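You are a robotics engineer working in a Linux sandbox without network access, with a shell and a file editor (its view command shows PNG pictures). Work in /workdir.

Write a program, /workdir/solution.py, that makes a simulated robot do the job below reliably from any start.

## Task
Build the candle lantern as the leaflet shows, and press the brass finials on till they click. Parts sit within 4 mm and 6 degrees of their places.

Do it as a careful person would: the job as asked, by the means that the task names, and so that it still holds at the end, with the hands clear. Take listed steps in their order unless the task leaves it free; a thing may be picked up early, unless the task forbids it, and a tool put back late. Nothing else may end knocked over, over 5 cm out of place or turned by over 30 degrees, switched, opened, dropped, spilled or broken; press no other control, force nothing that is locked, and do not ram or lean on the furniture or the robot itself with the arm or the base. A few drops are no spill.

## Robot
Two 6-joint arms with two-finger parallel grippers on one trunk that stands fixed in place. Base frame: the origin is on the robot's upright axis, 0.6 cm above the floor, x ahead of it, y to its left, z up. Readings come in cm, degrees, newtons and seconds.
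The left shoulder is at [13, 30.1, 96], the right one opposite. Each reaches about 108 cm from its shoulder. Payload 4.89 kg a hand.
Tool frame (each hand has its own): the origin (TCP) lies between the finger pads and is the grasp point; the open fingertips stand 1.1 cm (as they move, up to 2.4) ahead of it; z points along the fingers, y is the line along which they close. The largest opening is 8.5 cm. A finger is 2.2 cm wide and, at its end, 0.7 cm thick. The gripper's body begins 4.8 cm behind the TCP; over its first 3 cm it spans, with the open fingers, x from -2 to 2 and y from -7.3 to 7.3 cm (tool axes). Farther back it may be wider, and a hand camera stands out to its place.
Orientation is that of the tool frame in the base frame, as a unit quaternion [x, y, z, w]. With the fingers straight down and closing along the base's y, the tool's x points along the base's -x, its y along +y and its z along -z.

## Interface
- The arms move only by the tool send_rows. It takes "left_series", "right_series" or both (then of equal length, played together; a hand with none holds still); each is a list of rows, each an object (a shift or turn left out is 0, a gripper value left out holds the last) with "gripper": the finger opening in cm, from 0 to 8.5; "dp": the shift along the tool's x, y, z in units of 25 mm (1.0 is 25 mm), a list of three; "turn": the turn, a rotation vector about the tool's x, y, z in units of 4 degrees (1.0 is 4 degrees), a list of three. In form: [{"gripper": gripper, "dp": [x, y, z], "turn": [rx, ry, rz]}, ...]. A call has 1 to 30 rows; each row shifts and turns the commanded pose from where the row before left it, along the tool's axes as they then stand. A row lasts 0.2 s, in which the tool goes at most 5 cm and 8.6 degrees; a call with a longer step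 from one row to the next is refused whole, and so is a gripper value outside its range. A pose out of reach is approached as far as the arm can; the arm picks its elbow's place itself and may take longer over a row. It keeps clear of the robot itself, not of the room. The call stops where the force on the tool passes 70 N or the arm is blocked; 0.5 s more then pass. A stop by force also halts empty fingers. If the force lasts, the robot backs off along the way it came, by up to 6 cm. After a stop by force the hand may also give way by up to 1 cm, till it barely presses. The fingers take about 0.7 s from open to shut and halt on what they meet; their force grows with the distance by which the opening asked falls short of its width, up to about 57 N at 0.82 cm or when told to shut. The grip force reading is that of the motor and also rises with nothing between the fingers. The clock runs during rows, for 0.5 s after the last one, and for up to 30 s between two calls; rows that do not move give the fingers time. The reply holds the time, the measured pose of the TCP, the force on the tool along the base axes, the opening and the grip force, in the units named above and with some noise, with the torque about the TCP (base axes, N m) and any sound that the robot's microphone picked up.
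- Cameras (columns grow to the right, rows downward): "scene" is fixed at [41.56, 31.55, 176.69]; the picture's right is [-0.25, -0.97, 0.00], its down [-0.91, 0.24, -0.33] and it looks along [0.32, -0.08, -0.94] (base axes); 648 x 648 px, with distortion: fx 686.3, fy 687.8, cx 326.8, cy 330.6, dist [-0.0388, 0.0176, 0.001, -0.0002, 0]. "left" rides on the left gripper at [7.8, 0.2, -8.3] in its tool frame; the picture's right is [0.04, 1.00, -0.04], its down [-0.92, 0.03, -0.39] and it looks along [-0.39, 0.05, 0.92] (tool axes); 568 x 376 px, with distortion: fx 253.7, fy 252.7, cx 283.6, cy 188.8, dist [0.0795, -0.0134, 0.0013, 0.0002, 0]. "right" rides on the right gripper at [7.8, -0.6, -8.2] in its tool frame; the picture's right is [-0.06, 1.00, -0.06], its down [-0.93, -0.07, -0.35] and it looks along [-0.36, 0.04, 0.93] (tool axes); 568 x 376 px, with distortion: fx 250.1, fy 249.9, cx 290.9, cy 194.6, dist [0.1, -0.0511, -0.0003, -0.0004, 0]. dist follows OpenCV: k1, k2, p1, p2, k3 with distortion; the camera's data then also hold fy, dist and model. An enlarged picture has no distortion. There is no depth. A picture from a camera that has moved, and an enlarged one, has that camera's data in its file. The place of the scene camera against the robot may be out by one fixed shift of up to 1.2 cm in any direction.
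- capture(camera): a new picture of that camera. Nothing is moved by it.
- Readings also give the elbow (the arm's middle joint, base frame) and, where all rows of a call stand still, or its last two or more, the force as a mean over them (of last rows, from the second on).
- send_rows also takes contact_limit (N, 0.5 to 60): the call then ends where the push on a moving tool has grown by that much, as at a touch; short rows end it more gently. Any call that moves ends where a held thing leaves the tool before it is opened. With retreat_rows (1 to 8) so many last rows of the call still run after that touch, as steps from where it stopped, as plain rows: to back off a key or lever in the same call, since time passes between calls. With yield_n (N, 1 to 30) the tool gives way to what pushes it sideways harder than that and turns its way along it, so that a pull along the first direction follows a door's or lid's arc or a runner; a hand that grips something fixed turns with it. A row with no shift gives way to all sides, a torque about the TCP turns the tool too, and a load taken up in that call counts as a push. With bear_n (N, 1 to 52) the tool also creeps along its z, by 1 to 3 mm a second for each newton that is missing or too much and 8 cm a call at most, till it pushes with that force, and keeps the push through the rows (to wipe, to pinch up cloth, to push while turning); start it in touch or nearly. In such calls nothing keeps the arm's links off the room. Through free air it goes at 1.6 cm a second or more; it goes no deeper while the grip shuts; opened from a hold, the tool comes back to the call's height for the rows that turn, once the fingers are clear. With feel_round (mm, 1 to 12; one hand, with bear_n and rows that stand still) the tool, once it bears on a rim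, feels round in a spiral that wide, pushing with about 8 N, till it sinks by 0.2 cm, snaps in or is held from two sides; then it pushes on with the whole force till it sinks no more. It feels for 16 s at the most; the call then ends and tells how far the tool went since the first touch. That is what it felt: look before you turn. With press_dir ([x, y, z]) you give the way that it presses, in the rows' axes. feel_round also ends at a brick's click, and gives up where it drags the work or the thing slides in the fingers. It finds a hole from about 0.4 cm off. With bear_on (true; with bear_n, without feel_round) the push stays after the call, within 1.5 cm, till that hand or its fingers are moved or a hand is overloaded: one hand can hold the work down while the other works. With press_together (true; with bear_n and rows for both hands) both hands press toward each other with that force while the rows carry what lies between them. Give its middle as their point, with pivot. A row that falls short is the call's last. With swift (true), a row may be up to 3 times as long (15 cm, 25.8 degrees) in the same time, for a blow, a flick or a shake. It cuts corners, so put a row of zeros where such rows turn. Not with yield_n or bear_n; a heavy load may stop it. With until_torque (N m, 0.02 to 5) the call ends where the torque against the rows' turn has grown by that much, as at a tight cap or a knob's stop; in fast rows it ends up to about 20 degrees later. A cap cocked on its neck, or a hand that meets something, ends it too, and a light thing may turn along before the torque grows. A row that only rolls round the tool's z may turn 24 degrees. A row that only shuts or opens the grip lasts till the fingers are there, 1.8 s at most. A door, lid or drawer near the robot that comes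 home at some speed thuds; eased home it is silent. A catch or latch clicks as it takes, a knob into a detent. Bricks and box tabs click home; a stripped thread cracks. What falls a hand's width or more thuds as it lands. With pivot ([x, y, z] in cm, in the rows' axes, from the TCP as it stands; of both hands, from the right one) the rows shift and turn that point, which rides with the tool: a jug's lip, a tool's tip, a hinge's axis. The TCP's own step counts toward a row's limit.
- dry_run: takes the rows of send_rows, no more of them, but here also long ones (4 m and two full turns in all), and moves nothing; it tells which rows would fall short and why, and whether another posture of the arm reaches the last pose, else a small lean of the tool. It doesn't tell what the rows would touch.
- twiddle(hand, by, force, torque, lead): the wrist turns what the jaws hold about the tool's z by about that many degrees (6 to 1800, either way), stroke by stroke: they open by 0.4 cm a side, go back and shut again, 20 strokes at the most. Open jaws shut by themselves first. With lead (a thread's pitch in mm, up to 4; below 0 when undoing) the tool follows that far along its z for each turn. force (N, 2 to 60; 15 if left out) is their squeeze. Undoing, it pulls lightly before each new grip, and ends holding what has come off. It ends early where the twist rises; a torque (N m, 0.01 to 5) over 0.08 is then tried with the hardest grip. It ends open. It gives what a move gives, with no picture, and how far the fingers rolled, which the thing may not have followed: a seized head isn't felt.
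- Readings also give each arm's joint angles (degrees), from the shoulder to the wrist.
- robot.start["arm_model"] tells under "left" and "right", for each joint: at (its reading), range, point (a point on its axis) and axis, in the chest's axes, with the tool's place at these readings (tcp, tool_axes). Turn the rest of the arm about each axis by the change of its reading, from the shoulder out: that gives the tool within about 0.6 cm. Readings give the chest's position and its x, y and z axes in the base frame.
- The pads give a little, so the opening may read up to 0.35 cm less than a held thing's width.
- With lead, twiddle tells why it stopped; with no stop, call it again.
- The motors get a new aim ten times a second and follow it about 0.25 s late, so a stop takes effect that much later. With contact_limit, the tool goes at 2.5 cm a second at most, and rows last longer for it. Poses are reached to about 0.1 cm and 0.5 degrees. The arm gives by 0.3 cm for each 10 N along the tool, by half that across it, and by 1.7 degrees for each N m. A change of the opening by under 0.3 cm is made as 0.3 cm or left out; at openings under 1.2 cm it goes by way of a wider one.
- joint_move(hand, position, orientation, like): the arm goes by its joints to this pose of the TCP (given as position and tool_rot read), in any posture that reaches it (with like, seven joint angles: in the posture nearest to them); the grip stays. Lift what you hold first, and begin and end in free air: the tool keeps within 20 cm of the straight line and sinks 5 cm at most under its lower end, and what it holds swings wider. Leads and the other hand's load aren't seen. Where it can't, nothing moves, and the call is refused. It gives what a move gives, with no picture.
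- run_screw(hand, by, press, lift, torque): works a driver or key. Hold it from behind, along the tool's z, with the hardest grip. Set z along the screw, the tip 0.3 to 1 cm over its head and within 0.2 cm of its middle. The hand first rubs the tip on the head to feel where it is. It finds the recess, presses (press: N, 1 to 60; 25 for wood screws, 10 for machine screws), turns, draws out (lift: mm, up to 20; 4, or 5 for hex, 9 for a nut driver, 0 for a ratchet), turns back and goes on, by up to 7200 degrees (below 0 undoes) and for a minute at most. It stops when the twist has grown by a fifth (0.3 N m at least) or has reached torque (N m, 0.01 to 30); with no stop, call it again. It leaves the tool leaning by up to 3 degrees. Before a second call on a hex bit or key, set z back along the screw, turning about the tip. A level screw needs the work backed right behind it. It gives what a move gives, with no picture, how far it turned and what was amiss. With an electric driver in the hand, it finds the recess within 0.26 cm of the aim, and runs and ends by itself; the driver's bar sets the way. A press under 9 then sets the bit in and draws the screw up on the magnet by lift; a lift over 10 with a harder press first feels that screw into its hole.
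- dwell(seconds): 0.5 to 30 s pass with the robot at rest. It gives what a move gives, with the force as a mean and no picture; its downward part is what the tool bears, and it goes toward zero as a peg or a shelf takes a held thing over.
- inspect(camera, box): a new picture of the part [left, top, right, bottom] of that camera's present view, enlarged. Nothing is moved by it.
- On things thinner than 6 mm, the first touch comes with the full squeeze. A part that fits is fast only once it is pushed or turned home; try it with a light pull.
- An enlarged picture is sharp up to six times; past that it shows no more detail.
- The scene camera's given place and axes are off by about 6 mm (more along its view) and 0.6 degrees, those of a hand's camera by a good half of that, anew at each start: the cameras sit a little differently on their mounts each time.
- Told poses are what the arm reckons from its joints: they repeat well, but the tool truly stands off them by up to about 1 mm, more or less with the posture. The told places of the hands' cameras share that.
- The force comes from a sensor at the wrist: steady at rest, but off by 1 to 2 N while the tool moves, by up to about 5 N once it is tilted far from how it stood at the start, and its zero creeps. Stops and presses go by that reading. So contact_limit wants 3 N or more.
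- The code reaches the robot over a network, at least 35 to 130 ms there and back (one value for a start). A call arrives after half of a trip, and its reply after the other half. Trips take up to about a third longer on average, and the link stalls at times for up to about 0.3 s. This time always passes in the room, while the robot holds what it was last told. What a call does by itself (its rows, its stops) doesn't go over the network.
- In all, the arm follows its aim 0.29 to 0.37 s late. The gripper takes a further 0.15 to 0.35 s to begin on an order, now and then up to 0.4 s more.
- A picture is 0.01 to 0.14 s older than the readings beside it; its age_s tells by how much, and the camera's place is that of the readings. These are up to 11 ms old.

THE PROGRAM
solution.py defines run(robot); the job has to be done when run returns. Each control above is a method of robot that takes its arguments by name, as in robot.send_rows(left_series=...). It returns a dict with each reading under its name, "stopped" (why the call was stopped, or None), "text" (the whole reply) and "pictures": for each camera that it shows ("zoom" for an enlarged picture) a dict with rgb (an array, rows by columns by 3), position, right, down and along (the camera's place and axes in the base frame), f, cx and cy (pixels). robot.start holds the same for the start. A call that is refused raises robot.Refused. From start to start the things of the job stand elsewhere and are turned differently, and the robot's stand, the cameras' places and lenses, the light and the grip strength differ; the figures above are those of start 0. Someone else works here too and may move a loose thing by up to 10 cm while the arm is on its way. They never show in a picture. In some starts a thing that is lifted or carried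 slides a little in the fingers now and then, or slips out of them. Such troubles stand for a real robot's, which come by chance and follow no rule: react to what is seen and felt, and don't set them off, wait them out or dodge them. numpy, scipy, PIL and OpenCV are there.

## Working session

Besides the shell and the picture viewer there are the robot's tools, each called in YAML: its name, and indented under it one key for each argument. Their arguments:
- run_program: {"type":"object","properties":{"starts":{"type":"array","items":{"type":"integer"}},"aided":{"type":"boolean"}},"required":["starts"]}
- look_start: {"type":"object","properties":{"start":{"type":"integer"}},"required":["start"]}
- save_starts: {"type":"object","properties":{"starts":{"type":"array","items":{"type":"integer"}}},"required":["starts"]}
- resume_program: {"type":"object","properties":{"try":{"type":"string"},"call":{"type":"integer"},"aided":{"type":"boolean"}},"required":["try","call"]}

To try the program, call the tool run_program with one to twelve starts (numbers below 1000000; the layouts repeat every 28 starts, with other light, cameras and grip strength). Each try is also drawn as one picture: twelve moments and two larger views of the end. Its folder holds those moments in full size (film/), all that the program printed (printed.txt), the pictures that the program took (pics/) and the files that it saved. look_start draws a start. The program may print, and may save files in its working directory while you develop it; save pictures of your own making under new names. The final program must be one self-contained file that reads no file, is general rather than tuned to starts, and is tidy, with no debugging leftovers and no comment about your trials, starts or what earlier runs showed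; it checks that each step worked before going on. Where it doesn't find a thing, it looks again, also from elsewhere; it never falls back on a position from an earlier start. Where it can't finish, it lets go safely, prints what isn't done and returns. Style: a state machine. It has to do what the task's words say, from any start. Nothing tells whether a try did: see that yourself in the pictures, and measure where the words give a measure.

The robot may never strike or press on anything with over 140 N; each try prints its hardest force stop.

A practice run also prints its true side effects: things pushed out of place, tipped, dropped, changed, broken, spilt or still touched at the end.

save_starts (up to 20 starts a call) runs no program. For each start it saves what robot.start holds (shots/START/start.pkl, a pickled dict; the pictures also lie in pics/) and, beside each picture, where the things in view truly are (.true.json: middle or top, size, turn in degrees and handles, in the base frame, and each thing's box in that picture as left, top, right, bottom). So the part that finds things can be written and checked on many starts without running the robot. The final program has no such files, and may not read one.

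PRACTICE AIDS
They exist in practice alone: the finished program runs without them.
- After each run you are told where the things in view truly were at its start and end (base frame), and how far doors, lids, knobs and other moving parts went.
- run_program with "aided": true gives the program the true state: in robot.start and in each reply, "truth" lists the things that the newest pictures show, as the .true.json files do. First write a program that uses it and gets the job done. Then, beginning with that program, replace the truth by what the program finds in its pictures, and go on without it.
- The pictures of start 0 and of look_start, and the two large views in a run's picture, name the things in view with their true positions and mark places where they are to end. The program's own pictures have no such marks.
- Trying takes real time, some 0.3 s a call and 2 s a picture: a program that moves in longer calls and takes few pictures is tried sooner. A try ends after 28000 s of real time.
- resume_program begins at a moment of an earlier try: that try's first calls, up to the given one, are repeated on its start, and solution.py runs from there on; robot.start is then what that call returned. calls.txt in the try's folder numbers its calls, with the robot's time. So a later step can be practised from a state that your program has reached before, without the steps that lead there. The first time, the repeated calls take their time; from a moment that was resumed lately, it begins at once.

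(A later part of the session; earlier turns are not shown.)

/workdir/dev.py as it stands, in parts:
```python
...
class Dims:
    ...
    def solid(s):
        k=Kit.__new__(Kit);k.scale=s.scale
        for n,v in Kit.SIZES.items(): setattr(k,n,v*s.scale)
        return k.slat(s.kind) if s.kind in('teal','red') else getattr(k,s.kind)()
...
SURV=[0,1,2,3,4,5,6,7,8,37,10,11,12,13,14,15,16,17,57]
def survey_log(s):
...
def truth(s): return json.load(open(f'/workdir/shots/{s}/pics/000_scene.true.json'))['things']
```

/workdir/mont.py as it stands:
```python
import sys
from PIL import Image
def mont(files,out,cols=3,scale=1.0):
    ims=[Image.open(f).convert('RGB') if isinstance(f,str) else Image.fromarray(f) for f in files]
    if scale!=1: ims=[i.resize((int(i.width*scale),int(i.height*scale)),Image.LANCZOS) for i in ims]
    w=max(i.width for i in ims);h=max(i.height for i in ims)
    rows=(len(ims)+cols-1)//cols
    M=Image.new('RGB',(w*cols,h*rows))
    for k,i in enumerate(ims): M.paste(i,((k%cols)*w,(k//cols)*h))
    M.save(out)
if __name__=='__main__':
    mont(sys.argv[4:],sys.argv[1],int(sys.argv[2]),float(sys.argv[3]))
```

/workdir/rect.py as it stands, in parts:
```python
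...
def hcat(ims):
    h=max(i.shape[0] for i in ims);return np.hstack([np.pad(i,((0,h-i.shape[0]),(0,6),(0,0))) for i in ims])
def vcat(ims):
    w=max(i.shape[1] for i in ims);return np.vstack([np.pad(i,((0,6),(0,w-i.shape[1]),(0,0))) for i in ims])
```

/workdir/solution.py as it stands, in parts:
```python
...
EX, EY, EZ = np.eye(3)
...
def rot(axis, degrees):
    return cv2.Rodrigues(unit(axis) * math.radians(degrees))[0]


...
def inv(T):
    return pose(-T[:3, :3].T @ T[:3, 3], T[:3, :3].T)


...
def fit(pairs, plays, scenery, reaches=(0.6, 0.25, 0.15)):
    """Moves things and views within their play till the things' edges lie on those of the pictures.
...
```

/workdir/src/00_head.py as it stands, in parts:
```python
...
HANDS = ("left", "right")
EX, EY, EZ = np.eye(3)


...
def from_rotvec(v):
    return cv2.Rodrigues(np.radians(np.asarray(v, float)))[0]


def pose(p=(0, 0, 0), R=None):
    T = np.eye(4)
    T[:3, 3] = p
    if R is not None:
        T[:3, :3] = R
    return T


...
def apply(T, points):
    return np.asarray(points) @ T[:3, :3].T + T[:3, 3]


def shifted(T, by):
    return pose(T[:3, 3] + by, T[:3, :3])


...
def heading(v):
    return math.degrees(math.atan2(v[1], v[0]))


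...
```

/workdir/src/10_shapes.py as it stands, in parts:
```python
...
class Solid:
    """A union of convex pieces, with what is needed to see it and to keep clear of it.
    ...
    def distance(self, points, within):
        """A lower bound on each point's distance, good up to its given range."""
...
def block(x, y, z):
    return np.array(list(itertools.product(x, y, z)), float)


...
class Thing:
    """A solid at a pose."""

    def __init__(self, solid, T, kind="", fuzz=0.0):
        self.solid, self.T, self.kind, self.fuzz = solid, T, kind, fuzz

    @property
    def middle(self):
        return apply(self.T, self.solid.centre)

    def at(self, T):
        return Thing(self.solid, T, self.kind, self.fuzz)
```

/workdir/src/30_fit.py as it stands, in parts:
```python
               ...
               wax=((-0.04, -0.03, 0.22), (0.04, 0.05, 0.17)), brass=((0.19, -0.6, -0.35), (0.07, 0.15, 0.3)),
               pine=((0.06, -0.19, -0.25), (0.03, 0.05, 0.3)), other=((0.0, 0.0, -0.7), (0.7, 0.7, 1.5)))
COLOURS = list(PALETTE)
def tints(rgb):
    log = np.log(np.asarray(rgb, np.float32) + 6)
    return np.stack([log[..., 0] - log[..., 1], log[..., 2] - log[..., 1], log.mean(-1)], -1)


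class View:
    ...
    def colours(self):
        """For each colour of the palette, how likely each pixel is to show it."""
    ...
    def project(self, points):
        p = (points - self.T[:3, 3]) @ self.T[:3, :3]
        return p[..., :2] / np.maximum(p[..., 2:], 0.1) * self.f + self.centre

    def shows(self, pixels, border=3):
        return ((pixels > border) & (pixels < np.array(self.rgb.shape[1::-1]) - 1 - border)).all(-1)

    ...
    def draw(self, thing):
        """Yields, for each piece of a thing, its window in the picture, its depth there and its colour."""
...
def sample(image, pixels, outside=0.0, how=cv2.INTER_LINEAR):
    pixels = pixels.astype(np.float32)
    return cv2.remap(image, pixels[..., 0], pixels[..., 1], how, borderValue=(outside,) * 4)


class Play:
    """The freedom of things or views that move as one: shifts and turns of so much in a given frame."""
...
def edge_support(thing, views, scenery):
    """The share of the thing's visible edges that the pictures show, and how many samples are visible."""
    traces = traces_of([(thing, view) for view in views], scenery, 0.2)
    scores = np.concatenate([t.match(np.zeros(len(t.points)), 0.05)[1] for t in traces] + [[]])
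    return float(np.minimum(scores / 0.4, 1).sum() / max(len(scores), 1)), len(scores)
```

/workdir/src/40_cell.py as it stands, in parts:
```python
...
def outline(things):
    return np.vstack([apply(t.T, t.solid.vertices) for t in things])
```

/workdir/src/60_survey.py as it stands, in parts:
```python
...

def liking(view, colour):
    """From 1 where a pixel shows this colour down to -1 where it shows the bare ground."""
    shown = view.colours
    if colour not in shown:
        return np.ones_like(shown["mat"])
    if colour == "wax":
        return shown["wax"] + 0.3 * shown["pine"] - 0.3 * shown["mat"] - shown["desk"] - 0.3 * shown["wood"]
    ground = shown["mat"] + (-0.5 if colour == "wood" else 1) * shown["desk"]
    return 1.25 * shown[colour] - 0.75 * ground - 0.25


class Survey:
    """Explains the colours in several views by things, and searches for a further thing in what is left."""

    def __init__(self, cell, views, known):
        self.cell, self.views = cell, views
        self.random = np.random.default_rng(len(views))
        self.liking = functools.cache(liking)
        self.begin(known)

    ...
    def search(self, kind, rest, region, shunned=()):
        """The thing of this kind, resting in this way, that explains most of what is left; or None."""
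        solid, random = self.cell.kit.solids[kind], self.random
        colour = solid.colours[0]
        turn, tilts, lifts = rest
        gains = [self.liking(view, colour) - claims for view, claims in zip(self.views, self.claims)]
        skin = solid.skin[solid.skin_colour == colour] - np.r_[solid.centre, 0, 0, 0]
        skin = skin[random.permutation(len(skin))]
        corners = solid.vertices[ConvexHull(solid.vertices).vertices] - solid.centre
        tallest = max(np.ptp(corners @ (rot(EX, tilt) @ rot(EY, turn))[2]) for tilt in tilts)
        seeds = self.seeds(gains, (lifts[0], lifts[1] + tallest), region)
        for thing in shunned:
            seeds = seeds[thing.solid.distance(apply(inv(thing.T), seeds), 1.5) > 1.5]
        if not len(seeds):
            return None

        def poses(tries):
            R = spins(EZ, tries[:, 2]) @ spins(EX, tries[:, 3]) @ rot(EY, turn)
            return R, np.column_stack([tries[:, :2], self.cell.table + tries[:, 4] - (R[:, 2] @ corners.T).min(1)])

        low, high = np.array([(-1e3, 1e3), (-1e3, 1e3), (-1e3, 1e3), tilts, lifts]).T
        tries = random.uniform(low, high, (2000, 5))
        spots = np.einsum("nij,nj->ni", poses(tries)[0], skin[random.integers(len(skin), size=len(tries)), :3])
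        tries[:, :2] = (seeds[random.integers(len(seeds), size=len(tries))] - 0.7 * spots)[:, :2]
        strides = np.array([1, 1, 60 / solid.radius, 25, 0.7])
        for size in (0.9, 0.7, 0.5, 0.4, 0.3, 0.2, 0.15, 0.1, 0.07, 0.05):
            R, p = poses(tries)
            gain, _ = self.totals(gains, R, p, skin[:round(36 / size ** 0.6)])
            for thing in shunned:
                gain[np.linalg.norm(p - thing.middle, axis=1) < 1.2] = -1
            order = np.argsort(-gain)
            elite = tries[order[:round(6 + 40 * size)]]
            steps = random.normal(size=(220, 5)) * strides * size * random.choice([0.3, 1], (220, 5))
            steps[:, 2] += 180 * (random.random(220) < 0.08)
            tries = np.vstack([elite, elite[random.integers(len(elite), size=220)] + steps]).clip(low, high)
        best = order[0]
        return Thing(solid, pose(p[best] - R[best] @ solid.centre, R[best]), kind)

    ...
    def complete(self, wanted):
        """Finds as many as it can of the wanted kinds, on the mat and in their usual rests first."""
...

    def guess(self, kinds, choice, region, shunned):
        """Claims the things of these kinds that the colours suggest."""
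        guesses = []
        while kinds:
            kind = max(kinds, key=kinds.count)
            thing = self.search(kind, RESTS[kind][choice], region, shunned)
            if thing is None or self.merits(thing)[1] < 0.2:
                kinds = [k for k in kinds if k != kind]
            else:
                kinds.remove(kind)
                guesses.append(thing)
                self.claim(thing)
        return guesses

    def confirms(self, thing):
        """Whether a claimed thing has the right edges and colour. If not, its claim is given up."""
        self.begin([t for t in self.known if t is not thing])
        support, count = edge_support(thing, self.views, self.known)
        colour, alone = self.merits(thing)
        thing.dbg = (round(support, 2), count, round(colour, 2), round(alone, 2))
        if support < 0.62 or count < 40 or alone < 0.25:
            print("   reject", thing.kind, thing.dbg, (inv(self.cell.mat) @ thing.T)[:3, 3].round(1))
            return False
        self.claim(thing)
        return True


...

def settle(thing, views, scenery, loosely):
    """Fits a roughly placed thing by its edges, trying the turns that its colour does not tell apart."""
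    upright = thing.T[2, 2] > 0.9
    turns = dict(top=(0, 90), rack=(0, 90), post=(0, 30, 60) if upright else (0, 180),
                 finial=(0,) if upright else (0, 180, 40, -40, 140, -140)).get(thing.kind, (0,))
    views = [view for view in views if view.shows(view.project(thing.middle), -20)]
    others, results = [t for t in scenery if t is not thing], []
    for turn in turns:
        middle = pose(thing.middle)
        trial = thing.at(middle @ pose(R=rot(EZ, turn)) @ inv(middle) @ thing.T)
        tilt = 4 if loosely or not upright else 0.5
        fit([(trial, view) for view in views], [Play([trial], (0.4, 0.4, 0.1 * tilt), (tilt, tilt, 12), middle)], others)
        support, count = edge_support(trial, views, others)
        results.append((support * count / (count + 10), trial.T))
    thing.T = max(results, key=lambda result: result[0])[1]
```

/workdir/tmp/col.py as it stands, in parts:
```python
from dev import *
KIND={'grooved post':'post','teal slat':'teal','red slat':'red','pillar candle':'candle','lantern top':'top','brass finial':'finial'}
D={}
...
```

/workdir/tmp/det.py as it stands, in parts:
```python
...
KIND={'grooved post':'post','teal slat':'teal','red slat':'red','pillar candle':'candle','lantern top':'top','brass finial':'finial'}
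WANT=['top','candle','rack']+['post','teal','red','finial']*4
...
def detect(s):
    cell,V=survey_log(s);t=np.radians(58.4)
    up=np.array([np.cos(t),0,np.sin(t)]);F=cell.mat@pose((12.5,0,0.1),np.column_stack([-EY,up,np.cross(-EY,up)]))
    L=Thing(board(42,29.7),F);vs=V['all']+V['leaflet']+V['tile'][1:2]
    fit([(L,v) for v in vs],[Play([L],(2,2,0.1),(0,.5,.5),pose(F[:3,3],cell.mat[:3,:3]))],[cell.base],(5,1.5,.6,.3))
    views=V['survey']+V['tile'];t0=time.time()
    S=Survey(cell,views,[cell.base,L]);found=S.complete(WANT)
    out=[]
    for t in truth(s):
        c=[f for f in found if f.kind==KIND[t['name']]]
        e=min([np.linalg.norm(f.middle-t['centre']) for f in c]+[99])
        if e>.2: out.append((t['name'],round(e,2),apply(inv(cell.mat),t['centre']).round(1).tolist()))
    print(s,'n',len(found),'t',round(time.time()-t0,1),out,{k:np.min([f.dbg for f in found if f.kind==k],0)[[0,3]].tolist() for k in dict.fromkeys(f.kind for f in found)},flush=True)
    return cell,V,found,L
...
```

```bash
cd /workdir && python3 - <<'EOF'
s=open('src/60_survey.py').read()
a=s.index('def liking(view, colour):');b=s.index('class Survey:')
s=s[:a]+'''# For each colour of the parts: what speaks for or against it, and the widest patch (cm) that the parts can make.
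LIKES = dict(wood=(dict(wood=1, desk=0.4, mat=-1), 24), wax=(dict(wax=1, pine=0.2, mat=-0.4, desk=-1), 8),
             grey=(dict(grey=1, wax=0.5, mat=-0.3, pine=-0.8, desk=-1), 5.5), pine=(dict(pine=1, mat=-1, desk=-1), 16),
             teal=(dict(teal=1, mat=-1, desk=-1), 11), red=(dict(red=1, mat=-1, desk=-1), 11),
             brass=(dict(brass=1, pine=0.1, desk=-0.2, mat=-1), 5))


def liking(view, colour, ground):
    """From 1 where a pixel shows a part's colour down to -1 where it shows the bare ground."""
    if colour not in LIKES:
        return np.ones(view.rgb.shape[:2], np.float32)
    weights, widest = LIKES[colour]
    value = sum(weights.get(name, -0.25) * share for name, share in view.colours.items())
    radius = widest / 2 * view.f * max(-view.T[2, 2], 0.3) / (view.T[2, 3] - ground - 5)
    patches = (cv2.blur(view.colours[colour], (5, 5)) > 0.4).astype(np.uint8)
    cores = cv2.distanceTransform(patches, cv2.DIST_L2, 3) > radius
    wide = cv2.distanceTransform((~cores).astype(np.uint8), cv2.DIST_L2, 3) < 1.3 * radius
    return np.where(wide, np.minimum(value, 0), value)


'''+s[b:]
s=s.replace("self.liking = functools.cache(liking)","self.liking = functools.cache(lambda view, colour: liking(view, colour, cell.table))")
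s=s.replace('''        for size in (0.9, 0.7, 0.5, 0.4, 0.3, 0.2, 0.15, 0.1, 0.07, 0.05):''','''        for size in np.geomspace(0.9, 0.05, 16):''')
s=s.replace('''            steps[:, 2] += 180''','''            steps[:80] = 0.2 * steps[:80] + np.subtract(*elite[np.sort(random.integers(len(elite), size=(2, 80)), 0)])
            steps[:, 2] += 180''')
s=s.replace('''        for thing in shunned:
            seeds = seeds[thing.solid.distance(apply(inv(thing.T), seeds), 1.5) > 1.5]
''','''        for thing in shunned[1:]:
            seeds = seeds[thing.solid.distance(apply(inv(thing.T), seeds), 1.5) > 1.5]
''').replace("axis=1) < 1.2] = -1","axis=1) < 0.5] = -1")
s=s.replace('''            print("   reject", thing.kind, thing.dbg, (inv(self.cell.mat) @ thing.T)[:3, 3].round(1))
''','''            REJ.append((thing.kind, thing.dbg, (inv(self.cell.mat) @ thing.T)[:3, 3].round(1).tolist()))
''')
a=s.index('def settle(')
s=s[:a]+'''REJ = []


def lookalikes(thing):
    """The poses of a thing that its colour alone does not tell apart."""
    upright = thing.T[2, 2] > 0.9
    if thing.kind == "finial":
        floor = outline([thing])[:, 2].min()
        turns = [np.eye(3)] + [rot(EZ, heading(thing.T[:3, 2]) + yaw) @ rot(EY, 86) for yaw in range(0, 360, 45)]
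        return [pose(np.r_[(thing.middle - R @ thing.solid.centre)[:2], floor - (thing.solid.vertices @ R[2]).min()], R)
                for R in turns]
    yaws = dict(top=(0, 90), rack=(0, 90), post=(0, 30, 60) if upright else (0, 180)).get(thing.kind, (0,))
    return [pose(thing.middle, rot(EZ, yaw)) @ shifted(thing.T, -thing.middle) for yaw in yaws]


def settle(thing, views, scenery, loosely):
    """Fits a roughly placed thing by its edges."""
    views = [view for view in views if view.shows(view.project(thing.middle), -20)]
    others, results = [t for t in scenery if t is not thing], []
    for T in lookalikes(thing):
        trial = thing.at(T)
        tilt = 4 if loosely or T[2, 2] < 0.9 else 0.5
        play = Play([trial], (0.5, 0.5, 0.4 if thing.kind in ("top", "candle") else 0.1 * tilt), (tilt, tilt, 12),
                    pose(trial.middle))
        fit([(trial, view) for view in views], [play], others, (min(0.3 + 0.1 * thing.solid.radius, 1.0), 0.4, 0.2))
        support, count = edge_support(trial, views, others)
        results.append((support * count / (count + 10), trial.T))
    thing.T = max(results, key=lambda result: result[0])[1]
'''
open('src/60_survey.py','w').write(s)
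s=open('tmp/det.py').read()
s=s.replace("if e>.2: out.append((t['name'],round(e,2),apply(inv(cell.mat),t['centre']).round(1).tolist()))","if e>.4: out.append((KIND[t['name']],float(round(e,2)),apply(inv(cell.mat),t['centre']).round().tolist()))")
s=s.replace("{k:np.min([f.dbg for f in found if f.kind==k],0)[[0,3]].tolist() for k in dict.fromkeys(f.kind for f in found)},flush=True)","[(f.kind,f.dbg) for f in found if f.dbg[0]<.72 or f.dbg[3]<.35],'rej',dict(collections.Counter(r[0] for r in REJ)),flush=True);REJ.clear()")
open('tmp/det.py','w').write(s)
EOF
cat > tmp/det.sh <<'EOF'
./py tmp/det.py 0 1 2 3 4 5 6 7 8 > tmp/o1.txt & ./py tmp/det.py 37 10 11 12 13 14 15 16 17 57 > tmp/o2.txt; wait; cat tmp/o1.txt tmp/o2.txt | sed "s/'//g" | cut -c1-330
EOF
bash tmp/det.sh
```

```text
0 n 19 t 12.1 [] [(rack, (0.66, 292, 0.76, 0.73))] rej {rack: 1}
1 n 17 t 37.0 [(post, 5.82, [4.0, 29.0, 7.0]), (teal, 0.63, [-12.0, -29.0, 1.0]), (red, 0.69, [-14.0, 26.0, 1.0])] [(red, (0.68, 398, 0.73, 0.63))] rej {post: 24, rack: 8, teal: 4, red: 4}
2 n 19 t 13.2 [] [(rack, (0.71, 327, 0.8, 0.78))] rej {rack: 1}
3 n 19 t 13.5 [] [(rack, (0.69, 337, 0.78, 0.76))] rej {}
4 n 19 t 13.4 [] [] rej {rack: 3}
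5 n 19 t 11.5 [(post, 0.69, [4.0, 28.0, 7.0]), (teal, 0.49, [-0.0, -28.0, 2.0])] [(post, (0.66, 581, 0.61, 0.61))] rej {rack: 1}
6 n 19 t 12.0 [(finial, 0.45, [8.0, 21.0, 1.0])] [(rack, (0.69, 263, 0.79, 0.76))] rej {rack: 1}
7 n 19 t 13.0 [] [] rej {}
8 n 19 t 14.1 [] [(rack, (0.67, 463, 0.82, 0.79))] rej {}
37 n 19 t 25.1 [] [] rej {post: 1, red: 10}
10 n 19 t 13.5 [] [] rej {rack: 1}
11 n 19 t 13.4 [] [(rack, (0.71, 411, 0.83, 0.81))] rej {rack: 2}
12 n 19 t 11.3 [] [] rej {rack: 1}
13 n 19 t 12.8 [] [] rej {}
14 n 19 t 13.7 [(candle, 3.62, [8.0, 34.0, 4.0])] [(rack, (0.69, 430, 0.81, 0.77)), (candle, (0.68, 194, 0.28, 0.28))] rej {red: 1, candle: 1}
15 n 18 t 32.9 [(post, 5.49, [-2.0, 22.0, 6.0])] [] rej {post: 23, candle: 4}
16 n 19 t 14.5 [] [] rej {}
17 n 19 t 12.0 [(finial, 0.76, [-3.0, 32.0, 1.0])] [] rej {rack: 1}
57 n 18 t 37.6 [(post, 5.88, [4.0, 29.0, 7.0])] [(rack, (0.63, 441, 0.72, 0.7)), (red, (0.92, 355, 0.77, 0.28))] rej {post: 24, teal: 4, red: 7}
```

```bash
cd /workdir && python3 - <<'EOF'
s=open('src/30_fit.py').read()
s=s.replace('''(0.03, 0.05, 0.3)), other=''','''(0.03, 0.05, 0.3)), black=((-0.06, 0.12, -1.2), (0.05, 0.06, 0.3)),
               other=''')
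open('src/30_fit.py','w').write(s)
s=open('src/60_survey.py').read()
s=s.replace('''        for thing in shunned[1:]:
            seeds = seeds[thing.solid.distance(apply(inv(thing.T), seeds), 1.5) > 1.5]
''','')
s=s.replace('''        skin = solid.skin[solid.skin_colour == colour] - np.r_''','''        for (view, gain), thing in itertools.product(zip(self.views, gains), shunned):
            for window, depth, _ in view.draw(thing):
                gain[window][np.isfinite(depth) & (gain[window] > 0)] *= 0.75
        skin = solid.skin[solid.skin_colour == colour] - np.r_''')
s=s.replace('''            for thing in shunned:
                gain[np.linalg.norm(p - thing.middle, axis=1) < 0.5] = -1
''','')
s=s.replace('''    def guess(self''','''    def adjust(self, things, cameras):
        """Corrects these cameras' places by all the things that were found, and fits those anew."""
        groups = [[view for view in self.views if view.camera == camera] for camera in cameras]
        plays = [Play([t], (0.3, 0.3, 0.1), (1, 1, 3), pose(t.middle)) for t in things]
        plays += [Play(group, 0.5, 0.5) for group in groups if group]
        fit(list(itertools.product(things + [self.cell.base], self.views)), plays, self.known, (0.39, 0.25))
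        for group in filter(None, groups):
            self.cell.corrections[group[0].camera] = inv(group[0].told) @ group[0].T
        for thing in things:
            settle(thing, self.views, self.known, thing.T[2, 2] < 0.999)

    def guess(self''')
open('src/60_survey.py','w').write(s)
s=open('tmp/det.py').read()
s=s.replace("found=S.complete(WANT)","found=S.complete(WANT);S.adjust(found,['scene','right'])\n    for f in found: f.dbg=(round(edge_support(f,views,S.known)[0],2),)+f.dbg[1:]").replace("e>.4","e>.25")
open('tmp/det.py','w').write(s)
EOF
bash tmp/det.sh
```

```text
0 n 19 t 17.2 [] [(rack, (0.68, 279, 0.75, 0.73))] rej {}
1 n 19 t 20.4 [(teal, 0.66, [-12.0, -29.0, 1.0])] [(rack, (0.69, 286, 0.83, 0.81)), (red, (0.69, 412, 0.74, 0.64))] rej {rack: 1, teal: 4, red: 5}
2 n 19 t 18.8 [] [] rej {}
3 n 19 t 20.6 [] [] rej {rack: 1}
4 n 19 t 16.9 [(post, 0.25, [4.0, 24.0, 7.0]), (teal, 0.26, [6.0, -30.0, 2.0])] [] rej {}
5 n 19 t 17.0 [(teal, 0.26, [-0.0, -28.0, 2.0])] [] rej {}
6 n 19 t 19.1 [(teal, 0.25, [-7.0, -28.0, 2.0]), (finial, 0.36, [8.0, 21.0, 1.0])] [(rack, (0.71, 263, 0.79, 0.77))] rej {rack: 3}
7 n 19 t 19.7 [] [] rej {rack: 1}
8 n 19 t 20.0 [] [(rack, (0.7, 451, 0.83, 0.8))] rej {rack: 1}
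37 n 19 t 37.3 [] [] rej {post: 1, red: 13}
10 n 19 t 19.9 [] [] rej {rack: 1}
11 n 19 t 18.5 [] [(rack, (0.71, 411, 0.84, 0.82))] rej {rack: 1}
12 n 19 t 16.9 [(teal, 0.26, [6.0, -28.0, 2.0]), (teal, 0.3, [-4.0, -28.0, 2.0]), (red, 0.29, [3.0, -28.0, 2.0]), (red, 0.31, [-7.0, -28.0, 2.0])] [] rej {rack: 1}
13 n 19 t 20.3 [(post, 0.26, [4.0, 29.0, 7.0]), (post, 0.33, [4.0, 23.0, 7.0]), (post, 0.27, [-3.0, 29.0, 7.0]), (post, 0.26, [-3.0, 23.0, 7.0]), (red, 0.26, [-10.0, 25.0, 2.0]), (candle, 0.26, [-20.0, 27.0, 4.0])] [] rej {}
14 n 19 t 19.3 [(candle, 1.32, [8.0, 34.0, 4.0])] [(candle, (0.77, 151, 0.26, 0.26))] rej {}
15 n 19 t 23.5 [] [(post, (0.92, 867, 0.31, 0.31))] rej {post: 1, candle: 4}
16 n 19 t 19.9 [(post, 0.25, [4.0, 23.0, 7.0])] [] rej {}
17 n 19 t 16.6 [(finial, 0.77, [-3.0, 32.0, 1.0])] [] rej {rack: 1}
57 n 19 t 23.9 [(teal, 0.28, [4.0, -29.0, 2.0])] [(rack, (0.67, 400, 0.81, 0.78))] rej {rack: 1, teal: 4, red: 6}
```

```bash
cd /workdir && cat > tmp/t.py <<'EOF'
from dev import *
rows=[]
for s,kind,p in [(14,'candle',(8,34,4)),(17,'finial',(-3,32,1)),(1,'teal',(-12,-29,1)),(6,'finial',(8,21,1))]:
    cell,V=survey_log(s);F,LT=pickle.load(open(f'tmp/found{s}.pkl','rb'));found=[Thing(cell.kit.solids[k],T,k) for k,T in F]
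    P=apply(cell.mat,p);t=min([f for f in found if f.kind==kind],key=lambda f:np.linalg.norm(f.middle-P));ims=[]
    print(s,apply(inv(cell.mat),t.middle),t.T[2,:3],[(apply(inv(cell.mat),x['centre']),x['tilt']) for x in truth(s) if np.linalg.norm(x['centre']-P)<1.5])
    for v in V['survey']+V['tile']:
        c=v.project(t.middle)
        if not v.shows(c,-10):continue
        h=v.f*(t.solid.radius+1)/np.linalg.norm(v.T[:3,3]-P);k=120/h
        im=np.pad(draw(v,[t],found,k),((300,300),(300,300),(0,0)));x,y=(c*k+300).astype(int);ims.append(im[y-120:y+120,x-120:x+120])
    rows.append(hcat(ims))
Image.fromarray(vcat(rows)).save('tmp/a.png')
EOF
./py tmp/t.py
```

```text
14 [ 8.844 35.078  2.812] [-0.005  0.985  0.174] [(array([ 8.14 , 34.289,  3.597]), 0)]
17 [-2.864 32.708  0.359] [-0.997  0.017  0.076] [(array([-3.132, 32.263,  0.922]), 90)]
1 [-12.334 -28.955   0.52 ] [ 0.005  1.    -0.025] [(array([-12.367, -28.809,   1.166]), 113)]
6 [ 8.155 20.399  1.329] [-1.    -0.003  0.024] [(array([ 8.274, 20.552,  1.021]), 90)]
```

View /workdir/tmp/a.png

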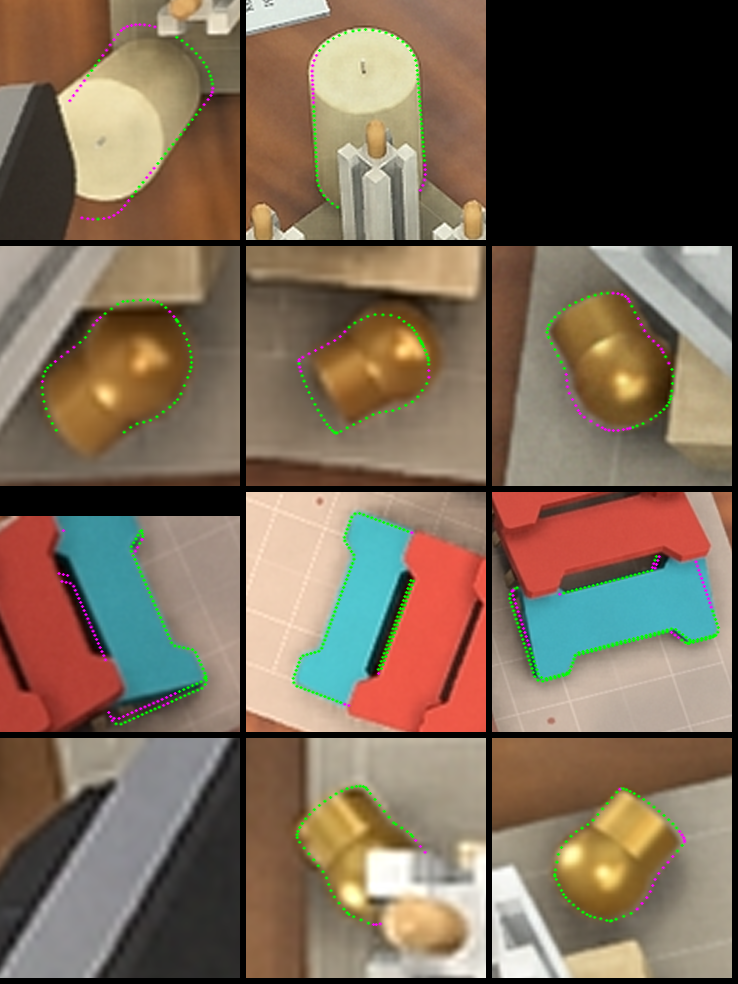

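```bash
cd /workdir && cat > src/60_survey.py <<'EOF'

# ---------------------------------------------------------------- finding the parts

# A way to rest: the turn about y, the range of the tilt about x, the range of the lowest point's height.
Rest = collections.namedtuple("Rest", "turn tilts lifts")
UPRIGHT, LYING = Rest(0, (0, 0), (0, 0)), Rest(0, (90, 90), (0, 0))
SLAT_RESTS = [UPRIGHT, Rest(0, (35, 90), (0, 2.2)), Rest(0, (0, 40), (0, 1)), Rest(90, (0, 0), (0, 0))]
RESTS = dict(base=[UPRIGHT], rack=[UPRIGHT], teal=SLAT_RESTS, red=SLAT_RESTS,
             top=[Rest(0, (0, 0), (0, 1)), Rest(0, (-25, 25), (0, 1)), Rest(0, (-140, 140), (0, 0))],
             candle=[UPRIGHT, LYING, Rest(0, (0, 90), (0, 3.2))],
             post=[Rest(0, (0, 0), (0.3, 0.5)), LYING, UPRIGHT, Rest(0, (30, 130), (0, 2.5))],
             finial=[Rest(0, (83, 90), (0, 0)), UPRIGHT, Rest(0, (60, 120), (0, 2.5))])
SEARCH_ORDER = (("base",), ("top",), ("candle",), ("post",), ("rack",), SLATS, ("finial",))

# Where to search, in the mat's frame: the ranges of x and y, and the height of the ground.
GROUNDS = (((-23, 10), (-37, 37), 0.0), ((-26, 24), (-54, 54), -MAT_THICKNESS))

# For each colour of the parts: what speaks for or against it, and the widest patch that the parts can make.
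LIKES = dict(wood=(dict(wood=1, desk=0.4, mat=-1), 24), wax=(dict(wax=1, pine=0.3, mat=-0.3, desk=-1), 8),
             grey=(dict(grey=1, wax=0.5, mat=-0.3, pine=-0.8, desk=-1), 5.5), pine=(dict(pine=1, mat=-1, desk=-1), 16),
             teal=(dict(teal=1, mat=-1, desk=-1), 11), red=(dict(red=1, mat=-1, desk=-1), 11),
             brass=(dict(brass=1, pine=0.1, desk=-0.2, mat=-1), 5))


def spins(axis, degrees):
    return Rotation.from_rotvec(np.outer(degrees, axis), degrees=True).as_matrix()


def liking(view, colour, ground):
    """From 1 where a pixel shows a part's colour down to -1 where it shows the bare ground."""
    if colour not in LIKES:
        return np.ones(view.rgb.shape[:2], np.float32)
    weights, widest = LIKES[colour]
    value = sum(weights.get(name, -0.25) * share for name, share in view.colours.items())
    radius = widest / 2 * view.f * max(-view.T[2, 2], 0.3) / max(view.T[2, 3] - ground - 8, 5)
    patches = (cv2.blur(view.colours[colour], (5, 5)) > 0.4).astype(np.uint8)
    cores = cv2.distanceTransform(patches, cv2.DIST_L2, 3) > radius
    wide = cv2.distanceTransform((~cores).astype(np.uint8), cv2.DIST_L2, 3) < 1.3 * radius
    return np.where(wide, np.minimum(value, 0), value)


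class Survey:
    """Explains the colours in several views by things, and searches for further things in what is left."""

    def __init__(self, cell, views, known):
        self.cell, self.views = cell, views
        self.liking = functools.cache(lambda view, colour: liking(view, colour, cell.table))
        self.begin(known)

    def begin(self, known):
        self.known = []
        self.depths = [np.where(view.screened, 0, 1e3).astype(np.float32) for view in self.views]
        self.claims = [np.zeros_like(depth) for depth in self.depths]
        for thing in known:
            self.claim(thing)

    def claim(self, thing):
        self.known.append(thing)
        for view, depths, claims in zip(self.views, self.depths, self.claims):
            for window, depth, colour in view.draw(thing):
                front = depth < depths[window]
                depths[window][front] = depth[front]
                claims[window][front] = self.liking(view, colour)[window][front].clip(0, 1)

    def complete(self, wanted):
        """Finds as many as it can of the wanted kinds, trying their usual rests first."""
        given, found = list(self.known), []
        for choice, ground, kinds in itertools.product(range(len(SLAT_RESTS)), GROUNDS, SEARCH_ORDER):
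            shunned = []
            while len(shunned) < 4 and choice < len(RESTS[kinds[0]]):
                missing = collections.Counter(wanted) - collections.Counter(t.kind for t in found)
                guesses = self.guess([k for k in missing.elements() if k in kinds], choice, ground, shunned)
                if not guesses:
                    break
                for thing in guesses:
                    self.settle(thing)
                for thing in guesses:
                    (found if self.confirms(thing) else shunned).append(thing)
                self.begin(given + found)
        return found

    def guess(self, kinds, choice, ground, shunned):
        """Claims the things of these kinds that the colours suggest."""
        guesses = []
        while kinds:
            kind = max(kinds, key=kinds.count)
            thing = self.search(kind, RESTS[kind][choice], ground, shunned)
            if thing is None or self.colour_support(thing) < 0.2:
                kinds = [k for k in kinds if k != kind]
            else:
                kinds.remove(kind)
                guesses.append(thing)
                self.claim(thing)
        return guesses

    def search(self, kind, rest, ground, shunned):
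        """The thing of this kind, resting in this way, that explains most of what is left; or None."""
        solid, random = self.cell.kit.solids[kind], self.cell.random
        colour, rest = solid.colours[0], rest._replace(lifts=np.add(rest.lifts, ground[2]))
        gains = [self.liking(view, colour) - claims for view, claims in zip(self.views, self.claims)]
        for (view, gain), thing in itertools.product(zip(self.views, gains), shunned):
            for window, depth, _ in view.draw(thing):
                gain[window][np.isfinite(depth) & (gain[window] > 0)] *= 0.8
        skin = random.permutation(solid.skin[solid.skin_colour == colour] - np.r_[solid.centre, 0, 0, 0])
        corners = solid.vertices[ConvexHull(solid.vertices).vertices] - solid.centre
        tallest = max(np.ptp(corners @ (rot(EX, tilt) @ rot(EY, rest.turn))[2]) for tilt in rest.tilts)
        seeds = self.seeds(gains, np.array([*ground[:2], rest.lifts + (0, tallest)]))
        if len(seeds) < 5:
            return None

        def poses(tries):
            R = spins(EZ, tries[:, 2]) @ spins(EX, tries[:, 3]) @ rot(EY, rest.turn)
            return R, np.column_stack([tries[:, :2], self.cell.table + tries[:, 4] - (R[:, 2] @ corners.T).min(1)])

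        low, high = np.array([(-1e3, 1e3), (-1e3, 1e3), (-1e3, 1e3), rest.tilts, rest.lifts]).T
        tries = random.uniform(low, high, (2000, 5))
        spots = np.einsum("nij,nj->ni", poses(tries)[0], random.choice(skin, len(tries))[:, :3])
        tries[:, :2] = (random.choice(seeds, len(tries)) - 0.7 * spots)[:, :2]
        strides = np.array([1, 1, 60 / solid.radius, 25, 0.7])
        for size in np.geomspace(0.9, 0.05, 16):
            gain, _ = self.totals(gains, *poses(tries), skin[:round(36 / size ** 0.6)])
            elite = tries[np.argsort(-gain)[:round(6 + 40 * size)]]
            steps = random.normal(size=(220, 5)) * strides * size * random.choice([0.3, 1], (220, 5))
            better, worse = elite[np.sort(random.integers(len(elite), size=(2, 80)), 0)]
            steps[:80] = 0.2 * steps[:80] + better - worse
            steps[:, 2] += 180 * (random.random(220) < 0.08)
            tries = np.vstack([elite, random.choice(elite, 220) + steps]).clip(low, high)
        (R,), (p,) = poses(tries[:1])
        return Thing(solid, pose(p - R @ solid.centre, R), kind, rest=rest)

    def seeds(self, gains, space):
        """Points within a space over the mat that show unexplained colour from most sides."""
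        points = []
        for view, gain, depths in zip(self.views, gains, self.depths):
            pixels = self.cell.random.permutation(np.argwhere((gain > 0.5) & (depths > 0)))[:2500, ::-1]
            rays = np.column_stack([pixels - view.centre, np.full(len(pixels), view.f)]) @ view.T[:3, :3].T
            drop = self.cell.table + self.cell.random.uniform(*space[2], len(rays)) - view.T[2, 3]
            points.append(view.T[:3, 3] + rays * (drop / rays[:, 2])[:, None])
        points = np.vstack(points)
        local = apply(inv(self.cell.mat), points)
        points = points[((local >= space[:, 0]) & (local <= space[:, 1])).all(1)][:30000]
        if not len(points):
            return points
        votes = sum(sample(gain * (depths > 0), view.project(points)[None])[0]
                    for view, gain, depths in zip(self.views, gains, self.depths))
        return points[votes >= min(np.percentile(votes, 75), 0.6 * votes.max())]

    def totals(self, maps, R, p, skin):
        """For poses R, p of some skin samples: the maps summed over what is seen of them, and that area."""
        total, area = np.zeros(len(p)), np.zeros(len(p))
        R, skin = R.astype(np.float32).transpose(0, 2, 1), skin.astype(np.float32)
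        points, normals = skin[:, :3] @ R + p[:, None].astype(np.float32), skin[:, 3:] @ R
        for view, depths, values in zip(self.views, self.depths, maps):
            T = view.T.astype(np.float32)
            rows = view.shows(view.project(p), -150)
            if rows.any():
                rays = points[rows] - T[:3, 3]
                local = rays @ T[:3, :3]
                pixels = local[..., :2] / local[..., 2:].clip(0.1) * view.f + view.centre.astype(np.float32)
                weight = (-np.einsum("nkd,nkd->nk", rays, normals[rows]) / np.linalg.norm(rays[:, :1], axis=2)).clip(0)
                weight *= local[..., 2] < sample(depths, pixels, how=cv2.INTER_NEAREST) + 0.1
                total[rows] += (weight * sample(values, pixels)).sum(1)
                area[rows] += weight.sum(1)
        return total / len(skin), area / len(skin)

    def colour_support(self, thing):
        """The share of what is seen of an unclaimed thing that has its colour and is not explained otherwise."""
        colour = thing.solid.colours[0]
        skin = thing.solid.skin[thing.solid.skin_colour == colour] - np.r_[thing.solid.centre, 0, 0, 0]
        gains = [self.liking(view, colour) - claims for view, claims in zip(self.views, self.claims)]
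        gain, area = self.totals(gains, thing.T[None, :3, :3], thing.middle[None], skin)
        return float(gain[0] / (area[0] + 0.01))

    def lookalikes(self, thing):
        """The poses of a thing that its colour alone does not tell apart."""
        R, solid = thing.T[:3, :3], thing.solid
        if thing.kind == "finial":
            turns = [np.eye(3)] + [rot(EZ, heading(R[:, 2]) + yaw) @ rot(EX, 87) for yaw in range(90, 450, 45)]
        elif thing.kind in SLATS and np.ptp(thing.rest.tilts):
            turns = [R @ rot(EX, tilt) for tilt in (0, 12, -12, 24, -24)]
        else:
            yaws = dict(top=(0, 90), rack=(0, 90), post=(0, 30, 60) if R[2, 2] > 0.9 else (0, 180))
            turns = [rot(EZ, yaw) @ R for yaw in yaws.get(thing.kind, (0,))]
        for R in turns:
            T = pose(thing.middle - R @ solid.centre, R)
            lift = apply(T, solid.vertices)[:, 2].min() - self.cell.table
            yield shifted(T, (np.clip(lift, *thing.rest.lifts) - lift) * EZ)

    def settle(self, thing):
        """Fits a roughly placed thing by its edges, as far as its way of resting allows."""
        views = [view for view in self.views if view.shows(view.project(thing.middle), -20)]
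        others, results = [t for t in self.known if t is not thing], []
        reach = min(0.3 + 0.1 * thing.solid.radius, 1.0)
        for T in self.lookalikes(thing):
            trial = thing.at(T)
            fit([(trial, view) for view in views], [resting_play(trial)], others, (reach, 0.4, 0.2))
            support, count = edge_support(trial, views, others)
            results.append((support * count / (count + 10), trial.T))
        thing.T = max(results, key=lambda result: result[0])[1]

    def confirms(self, thing):
        """Whether a thing has the right edges and colour. Only then it stays claimed."""
        self.begin([t for t in self.known if t is not thing])
        support, count = edge_support(thing, self.views, self.known)
        thing.dbg = (round(support, 2), count, round(self.colour_support(thing), 2))  #DEV
        if support < 0.62 or count < 25 or self.colour_support(thing) < 0.2:
            REJ.append((thing.kind, thing.dbg))  #DEV
            return False
        self.claim(thing)
        return True

    def adjust(self, things, cameras):
        """Corrects these cameras' places by all the things that were found, and fits those anew."""
        groups = [group for group in ([view for view in self.views if view.camera == c] for c in cameras) if group]
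        plays = [resting_play(thing) for thing in things] + [Play(group, 0.15, 0.3) for group in groups]
        fit(list(itertools.product(things + [self.cell.base], self.views)), plays, self.known, (0.35, 0.25))
        for view, *_ in groups:
            self.cell.corrections[view.camera] = inv(view.told) @ view.T
        for thing in things:
            self.settle(thing)
        self.begin(list(self.known))


REJ = []  #DEV
def resting_play(thing):
    tilt = min(0.4 + np.ptp(thing.rest.tilts) / 4, 6)
    rise = min(0.04 + np.ptp(thing.rest.lifts) / 4, 0.4)
    return Play([thing], (0.5, 0.5, rise), (tilt, tilt, 12), pose(thing.middle))


class Field:
    """Distances to whatever the views show of some evidence, in a grid over the mat.

    A cell counts as filled if it stands on filled cells, shows the evidence, and no view sees through it.
    """

    def __init__(self, survey, evidence, space, step, witnesses):
        self.back, self.corner, self.step = inv(survey.cell.mat), np.array(space)[:, 0], step
        grid = np.stack(np.meshgrid(*(np.arange(a, b, step) for a, b in space), indexing="ij"), -1)
        points = apply(survey.cell.mat, grid).reshape(len(grid), -1, 3)
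        shown, clear = np.zeros((2,) + points.shape[:2], int)
        for view, depths, mask in zip(survey.views, survey.depths, evidence):
            pixels, depth = view.project(points), (points - view.T[:3, 3]) @ view.T[:3, 2]
            seen = (depth > 3) & (depth < sample(cv2.erode(depths, np.ones((5, 5))), pixels, how=cv2.INTER_NEAREST))
            shown += seen & (sample(mask, pixels) > 0)
            clear += seen & (sample(cv2.dilate(mask, np.ones((3, 3))), pixels) == 0)
        filled = ((shown >= witnesses) & (3 * clear <= shown)).reshape(grid.shape[:3])
        unseen = (shown + clear == 0).reshape(filled.shape)
        self.filled = filled & np.logical_and.accumulate(filled | unseen, axis=2)
        self.filled = np.logical_or.accumulate(self.filled[..., ::-1], axis=2)[..., ::-1]
        spare = np.pad(self.filled, ((0, 0), (0, 0), (0, round(2 / step))))
        self.distances = ndimage.distance_transform_edt(~spare, step) - step / 2 if spare.any() else spare + 9.0

    def distance(self, points):
        cells = (apply(self.back, points) - self.corner) / self.step
        cells[:, 2] = cells[:, 2].clip(0)
        return ndimage.map_coordinates(self.distances, cells.T, order=1, cval=9.0)


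def map_surroundings(survey):
    """Fields for the small pine holders on the mat and for other things that stand near it."""
    holders, clutter = [], []
    for view, depths, claims in zip(survey.views, survey.depths, survey.claims):
        shown, bare = view.colours, cv2.erode(depths, np.ones((5, 5))) > 999
        size = view.f * max(-view.T[2, 2], 0.3) / (view.T[2, 3] - survey.cell.table)
        for masks, mask, least in ((holders, bare & (shown["pine"] + shown["brass"] > 0.5), 0.25),
                                   (clutter, shown["mat"] + shown["desk"] + shown["wood"] + shown["pine"] < 0.4, 1.6)):
            disc = cv2.getStructuringElement(cv2.MORPH_ELLIPSE, (round(least * size) | 1,) * 2)
            mask = cv2.morphologyEx((mask & (claims < 0.3)).astype(np.uint8), cv2.MORPH_OPEN, disc)
            masks.append(cv2.morphologyEx(mask, cv2.MORPH_CLOSE, disc))
    return [Field(survey, holders, ((-23, 10), (-37, 37), (0.3, 1.4)), 0.2, 1),
            Field(survey, clutter, ((-22, 30), (-66, 66), (0.6, 30)), 0.8, 1)]


def measure_mat(survey):
    """Half of the desk's ground: the mat, as a slab as far as the views show its colour."""
    grid = np.stack(np.meshgrid(np.arange(-30, 16, 0.5), np.arange(-50, 50, 0.5), [0], indexing="ij"), -1)[:, :, 0]
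    points = apply(survey.cell.mat, grid)
    votes = sum(sample((2 * view.colours["mat"] - 1) * (depths > 999), view.project(points))
                for view, depths in zip(survey.views, survey.depths))
    patches, _ = ndimage.label(ndimage.binary_opening(votes > 0.2, np.ones((3, 3))))
    cells = grid[patches == np.bincount(patches[patches > 0]).argmax()]
    return cells.min(0)[:2], cells.max(0)[:2]


# ---------------------------------------------------------------- the leaflet

LEAFLET_SIZE, LEAFLET_LEAN = (42.0, 29.7), 31.6
TIER_PANELS = (((10.5, 19.5), (18.0, 25.0)), ((-19.5, -10.5), (9.0, 16.0)))  # steps 4 and 5, across and up the sheet


def find_leaflet(cell, views):
    """The sheet that leans behind the mat; x runs along its lower edge, y up its face. None if it is not seen."""
    width, height = LEAFLET_SIZE
    sheet = Solid([(block((-width / 2, width / 2), (0, height), (-0.2, 0)), "")], spacing=0.8)
    R, results = rot(EZ, -90) @ rot(EX, 90 - LEAFLET_LEAN), []
    for x, y in itertools.product((12, 16), (-4, 0, 4)):
        leaflet = Thing(sheet, cell.mat @ pose((x, y, 0.1), R), "leaflet")
        play = Play([leaflet], (2, 2, 0.15), (0, 0.7, 1), pose(leaflet.T[:3, 3], cell.mat[:3, :3]))
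        fit([(leaflet, view) for view in views], [play], cell.built, (4, 1.5, 0.6, 0.3))
        support, count = edge_support(leaflet, views, cell.built)
        results.append((support * count / (count + 40), leaflet))
    support, leaflet = max(results, key=lambda result: result[0])
    return leaflet if support > 0.45 else None


def read_tiers(leaflet, views):
    """The colours of the lower and the upper tier, from the slats that steps 4 and 5 add. None if unclear."""
    leads = []
    for across, up in TIER_PANELS:
        grid = np.stack(np.meshgrid(np.arange(*across, 0.1), np.arange(*up, 0.1), [0]), -1)[:, :, 0]
        total = 0.0
        for view in views:
            redness = tints(view.rgb)[..., 0] - view.mat_tint[0]
            marks = ((redness < -0.45) * 1.0 - (redness > 0.45)) * ~view.screened
            total += sample(marks.astype(np.float32), view.project(apply(leaflet.T, grid))).mean()
        leads.append(total)
    print("tiers", np.round(leads, 3))  #DEV
    if leads[0] * leads[1] >= 0 or abs(leads[0] - leads[1]) < 0.04:
        return None
    return ("teal", "red") if leads[0] > 0 else ("red", "teal")
EOF
python3 - <<'EOF'
s=open('/workdir/src/10_shapes.py').read()
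s=s.replace('''    """A solid at a pose."""

    def __init__(self, solid, T, kind="", fuzz=0.0):
        self.solid, self.T, self.kind, self.fuzz = solid, T, kind, fuzz
''','''    """A solid at a pose; fuzz is how far it may stand out beyond that, rest how it lies on the desk."""

    def __init__(self, solid, T, kind="", fuzz=0.0, rest=None):
        self.solid, self.T, self.kind, self.fuzz, self.rest = solid, T, kind, fuzz, rest
''').replace("return Thing(self.solid, T, self.kind, self.fuzz)","return Thing(self.solid, T, self.kind, self.fuzz, self.rest)")
open('/workdir/src/10_shapes.py','w').write(s)
s=open('/workdir/src/00_head.py').read()
s=s.replace('''EX, EY, EZ = np.eye(3)
''','''SLATS = ("teal", "red")
MAT_THICKNESS = 1.1
EX, EY, EZ = np.eye(3)
''')
open('/workdir/src/00_head.py','w').write(s)
EOF
cat > tmp/det.py <<'EOF'
from dev import *
KIND={'grooved post':'post','teal slat':'teal','red slat':'red','pillar candle':'candle','lantern top':'top','brass finial':'finial'}
WANT=['top','candle','rack']+['post','teal','red','finial']*4
def detect(s):
    cell,V=survey_log(s);cell.random=np.random.default_rng(1)
    L=find_leaflet(cell,V['all'][1:]+V['leaflet']);tiers=read_tiers(L,V['leaflet'])
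    views=V['survey']+V['tile'];t0=time.time()
    S=Survey(cell,views,[cell.base,L]);found=S.complete(WANT);S.adjust(found,['scene','right'])
    for f in found: f.dbg=(round(edge_support(f,views,S.known)[0],2),)+f.dbg[1:]
    out=[]
    for t in truth(s):
        c=[f for f in found if f.kind==KIND[t['name']]]
        e=min([np.linalg.norm(f.middle-t['centre']) for f in c]+[99])
        if e>.35: out.append((KIND[t['name']],float(round(e,2)),apply(inv(cell.mat),t['centre']).round().tolist()))
    t1=time.time();F=map_surroundings(S);m=measure_mat(S)
    print(s,tiers[0],'n',len(found),'t',round(t1-t0),round(time.time()-t1),*m,out,[(f.kind,f.dbg) for f in found if (f.dbg[0]<.72 or f.dbg[2]<.3) and f.kind!='rack'],'rej',dict(collections.Counter(r[0] for r in REJ)),flush=True);REJ.clear()
    pickle.dump(([(f.kind,f.T,tuple(f.rest)) for f in found],L.T,tiers,[f.__dict__ for f in F],m),open(f'tmp/found{s}.pkl','wb'))
for s in (list(map(int,sys.argv[1:])) or SURV): detect(s)
EOF
bash tmp/det.sh | paste - -
```

```text
tiers [ 0.049 -0.088]	0 teal n 19 t 18 0 [-21.  -34.5] [ 9.5 34.5] [] [] rej {}
tiers [ 0.041 -0.077]	1 teal n 19 t 30 0 [-21.5 -35. ] [10. 35.] [] [] rej {rack: 1, teal: 8, red: 9}
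tiers [ 0.054 -0.098]	2 teal n 19 t 20 0 [-22. -36.] [10.5 36. ] [] [] rej {rack: 1}
tiers [ 0.052 -0.088]	3 teal n 19 t 23 0 [-21.  -34.5] [ 9.5 34.5] [] [] rej {candle: 4}
tiers [ 0.046 -0.077]	4 teal n 19 t 17 0 [-22. -36.] [10. 36.] [] [] rej {}
tiers [-0.07   0.059]	5 red n 19 t 16 0 [-21.  -34.5] [ 9.5 28. ] [] [] rej {}
tiers [-0.062  0.056]	6 red n 18 t 20 0 [-21. -34.] [ 9.5 34. ] [] [] rej {rack: 8}
tiers [ 0.053 -0.089]	7 teal n 19 t 19 0 [-22. -27.] [10. 36.] [] [] rej {rack: 1}
tiers [ 0.052 -0.086]	8 teal n 19 t 20 0 [-22. -36.] [10. 36.] [] [] rej {}
tiers [ 0.046 -0.066]	37 teal n 19 t 27 0 [-22.5 -36.5] [10.5 36. ] [] [] rej {red: 2, teal: 1}
tiers [ 0.057 -0.089]	10 teal n 19 t 19 0 [-21. -34.] [ 9.5 34. ] [] [] rej {}
tiers [-0.068  0.064]	11 red n 19 t 18 0 [-21. -34.] [ 9.5 34. ] [] [] rej {}
tiers [ 0.049 -0.086]	12 teal n 19 t 16 0 [-20.5 -33.5] [ 9.5 33.5] [] [] rej {}
tiers [ 0.049 -0.095]	13 teal n 19 t 20 0 [-22.  -35.5] [10.  35.5] [] [] rej {}
tiers [ 0.058 -0.095]	14 teal n 19 t 19 0 [-21. -25.] [ 9.5 34.5] [] [(candle, (0.99, 172, 0.24))] rej {rack: 1}
tiers [ 0.046 -0.087]	15 teal n 19 t 23 0 [-20.5 -33.5] [ 9.5 34. ] [] [] rej {post: 2, candle: 4}
tiers [ 0.038 -0.071]	16 teal n 19 t 20 0 [-21.5 -35. ] [10. 35.] [] [] rej {}
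tiers [-0.053  0.055]	17 red n 19 t 17 0 [-21.  -34.5] [ 9.5 34.5] [] [] rej {}
tiers [ 0.046 -0.085]	57 teal n 19 t 36 0 [-21.5 -35. ] [10. 35.] [] [] rej {teal: 8, red: 17}
```

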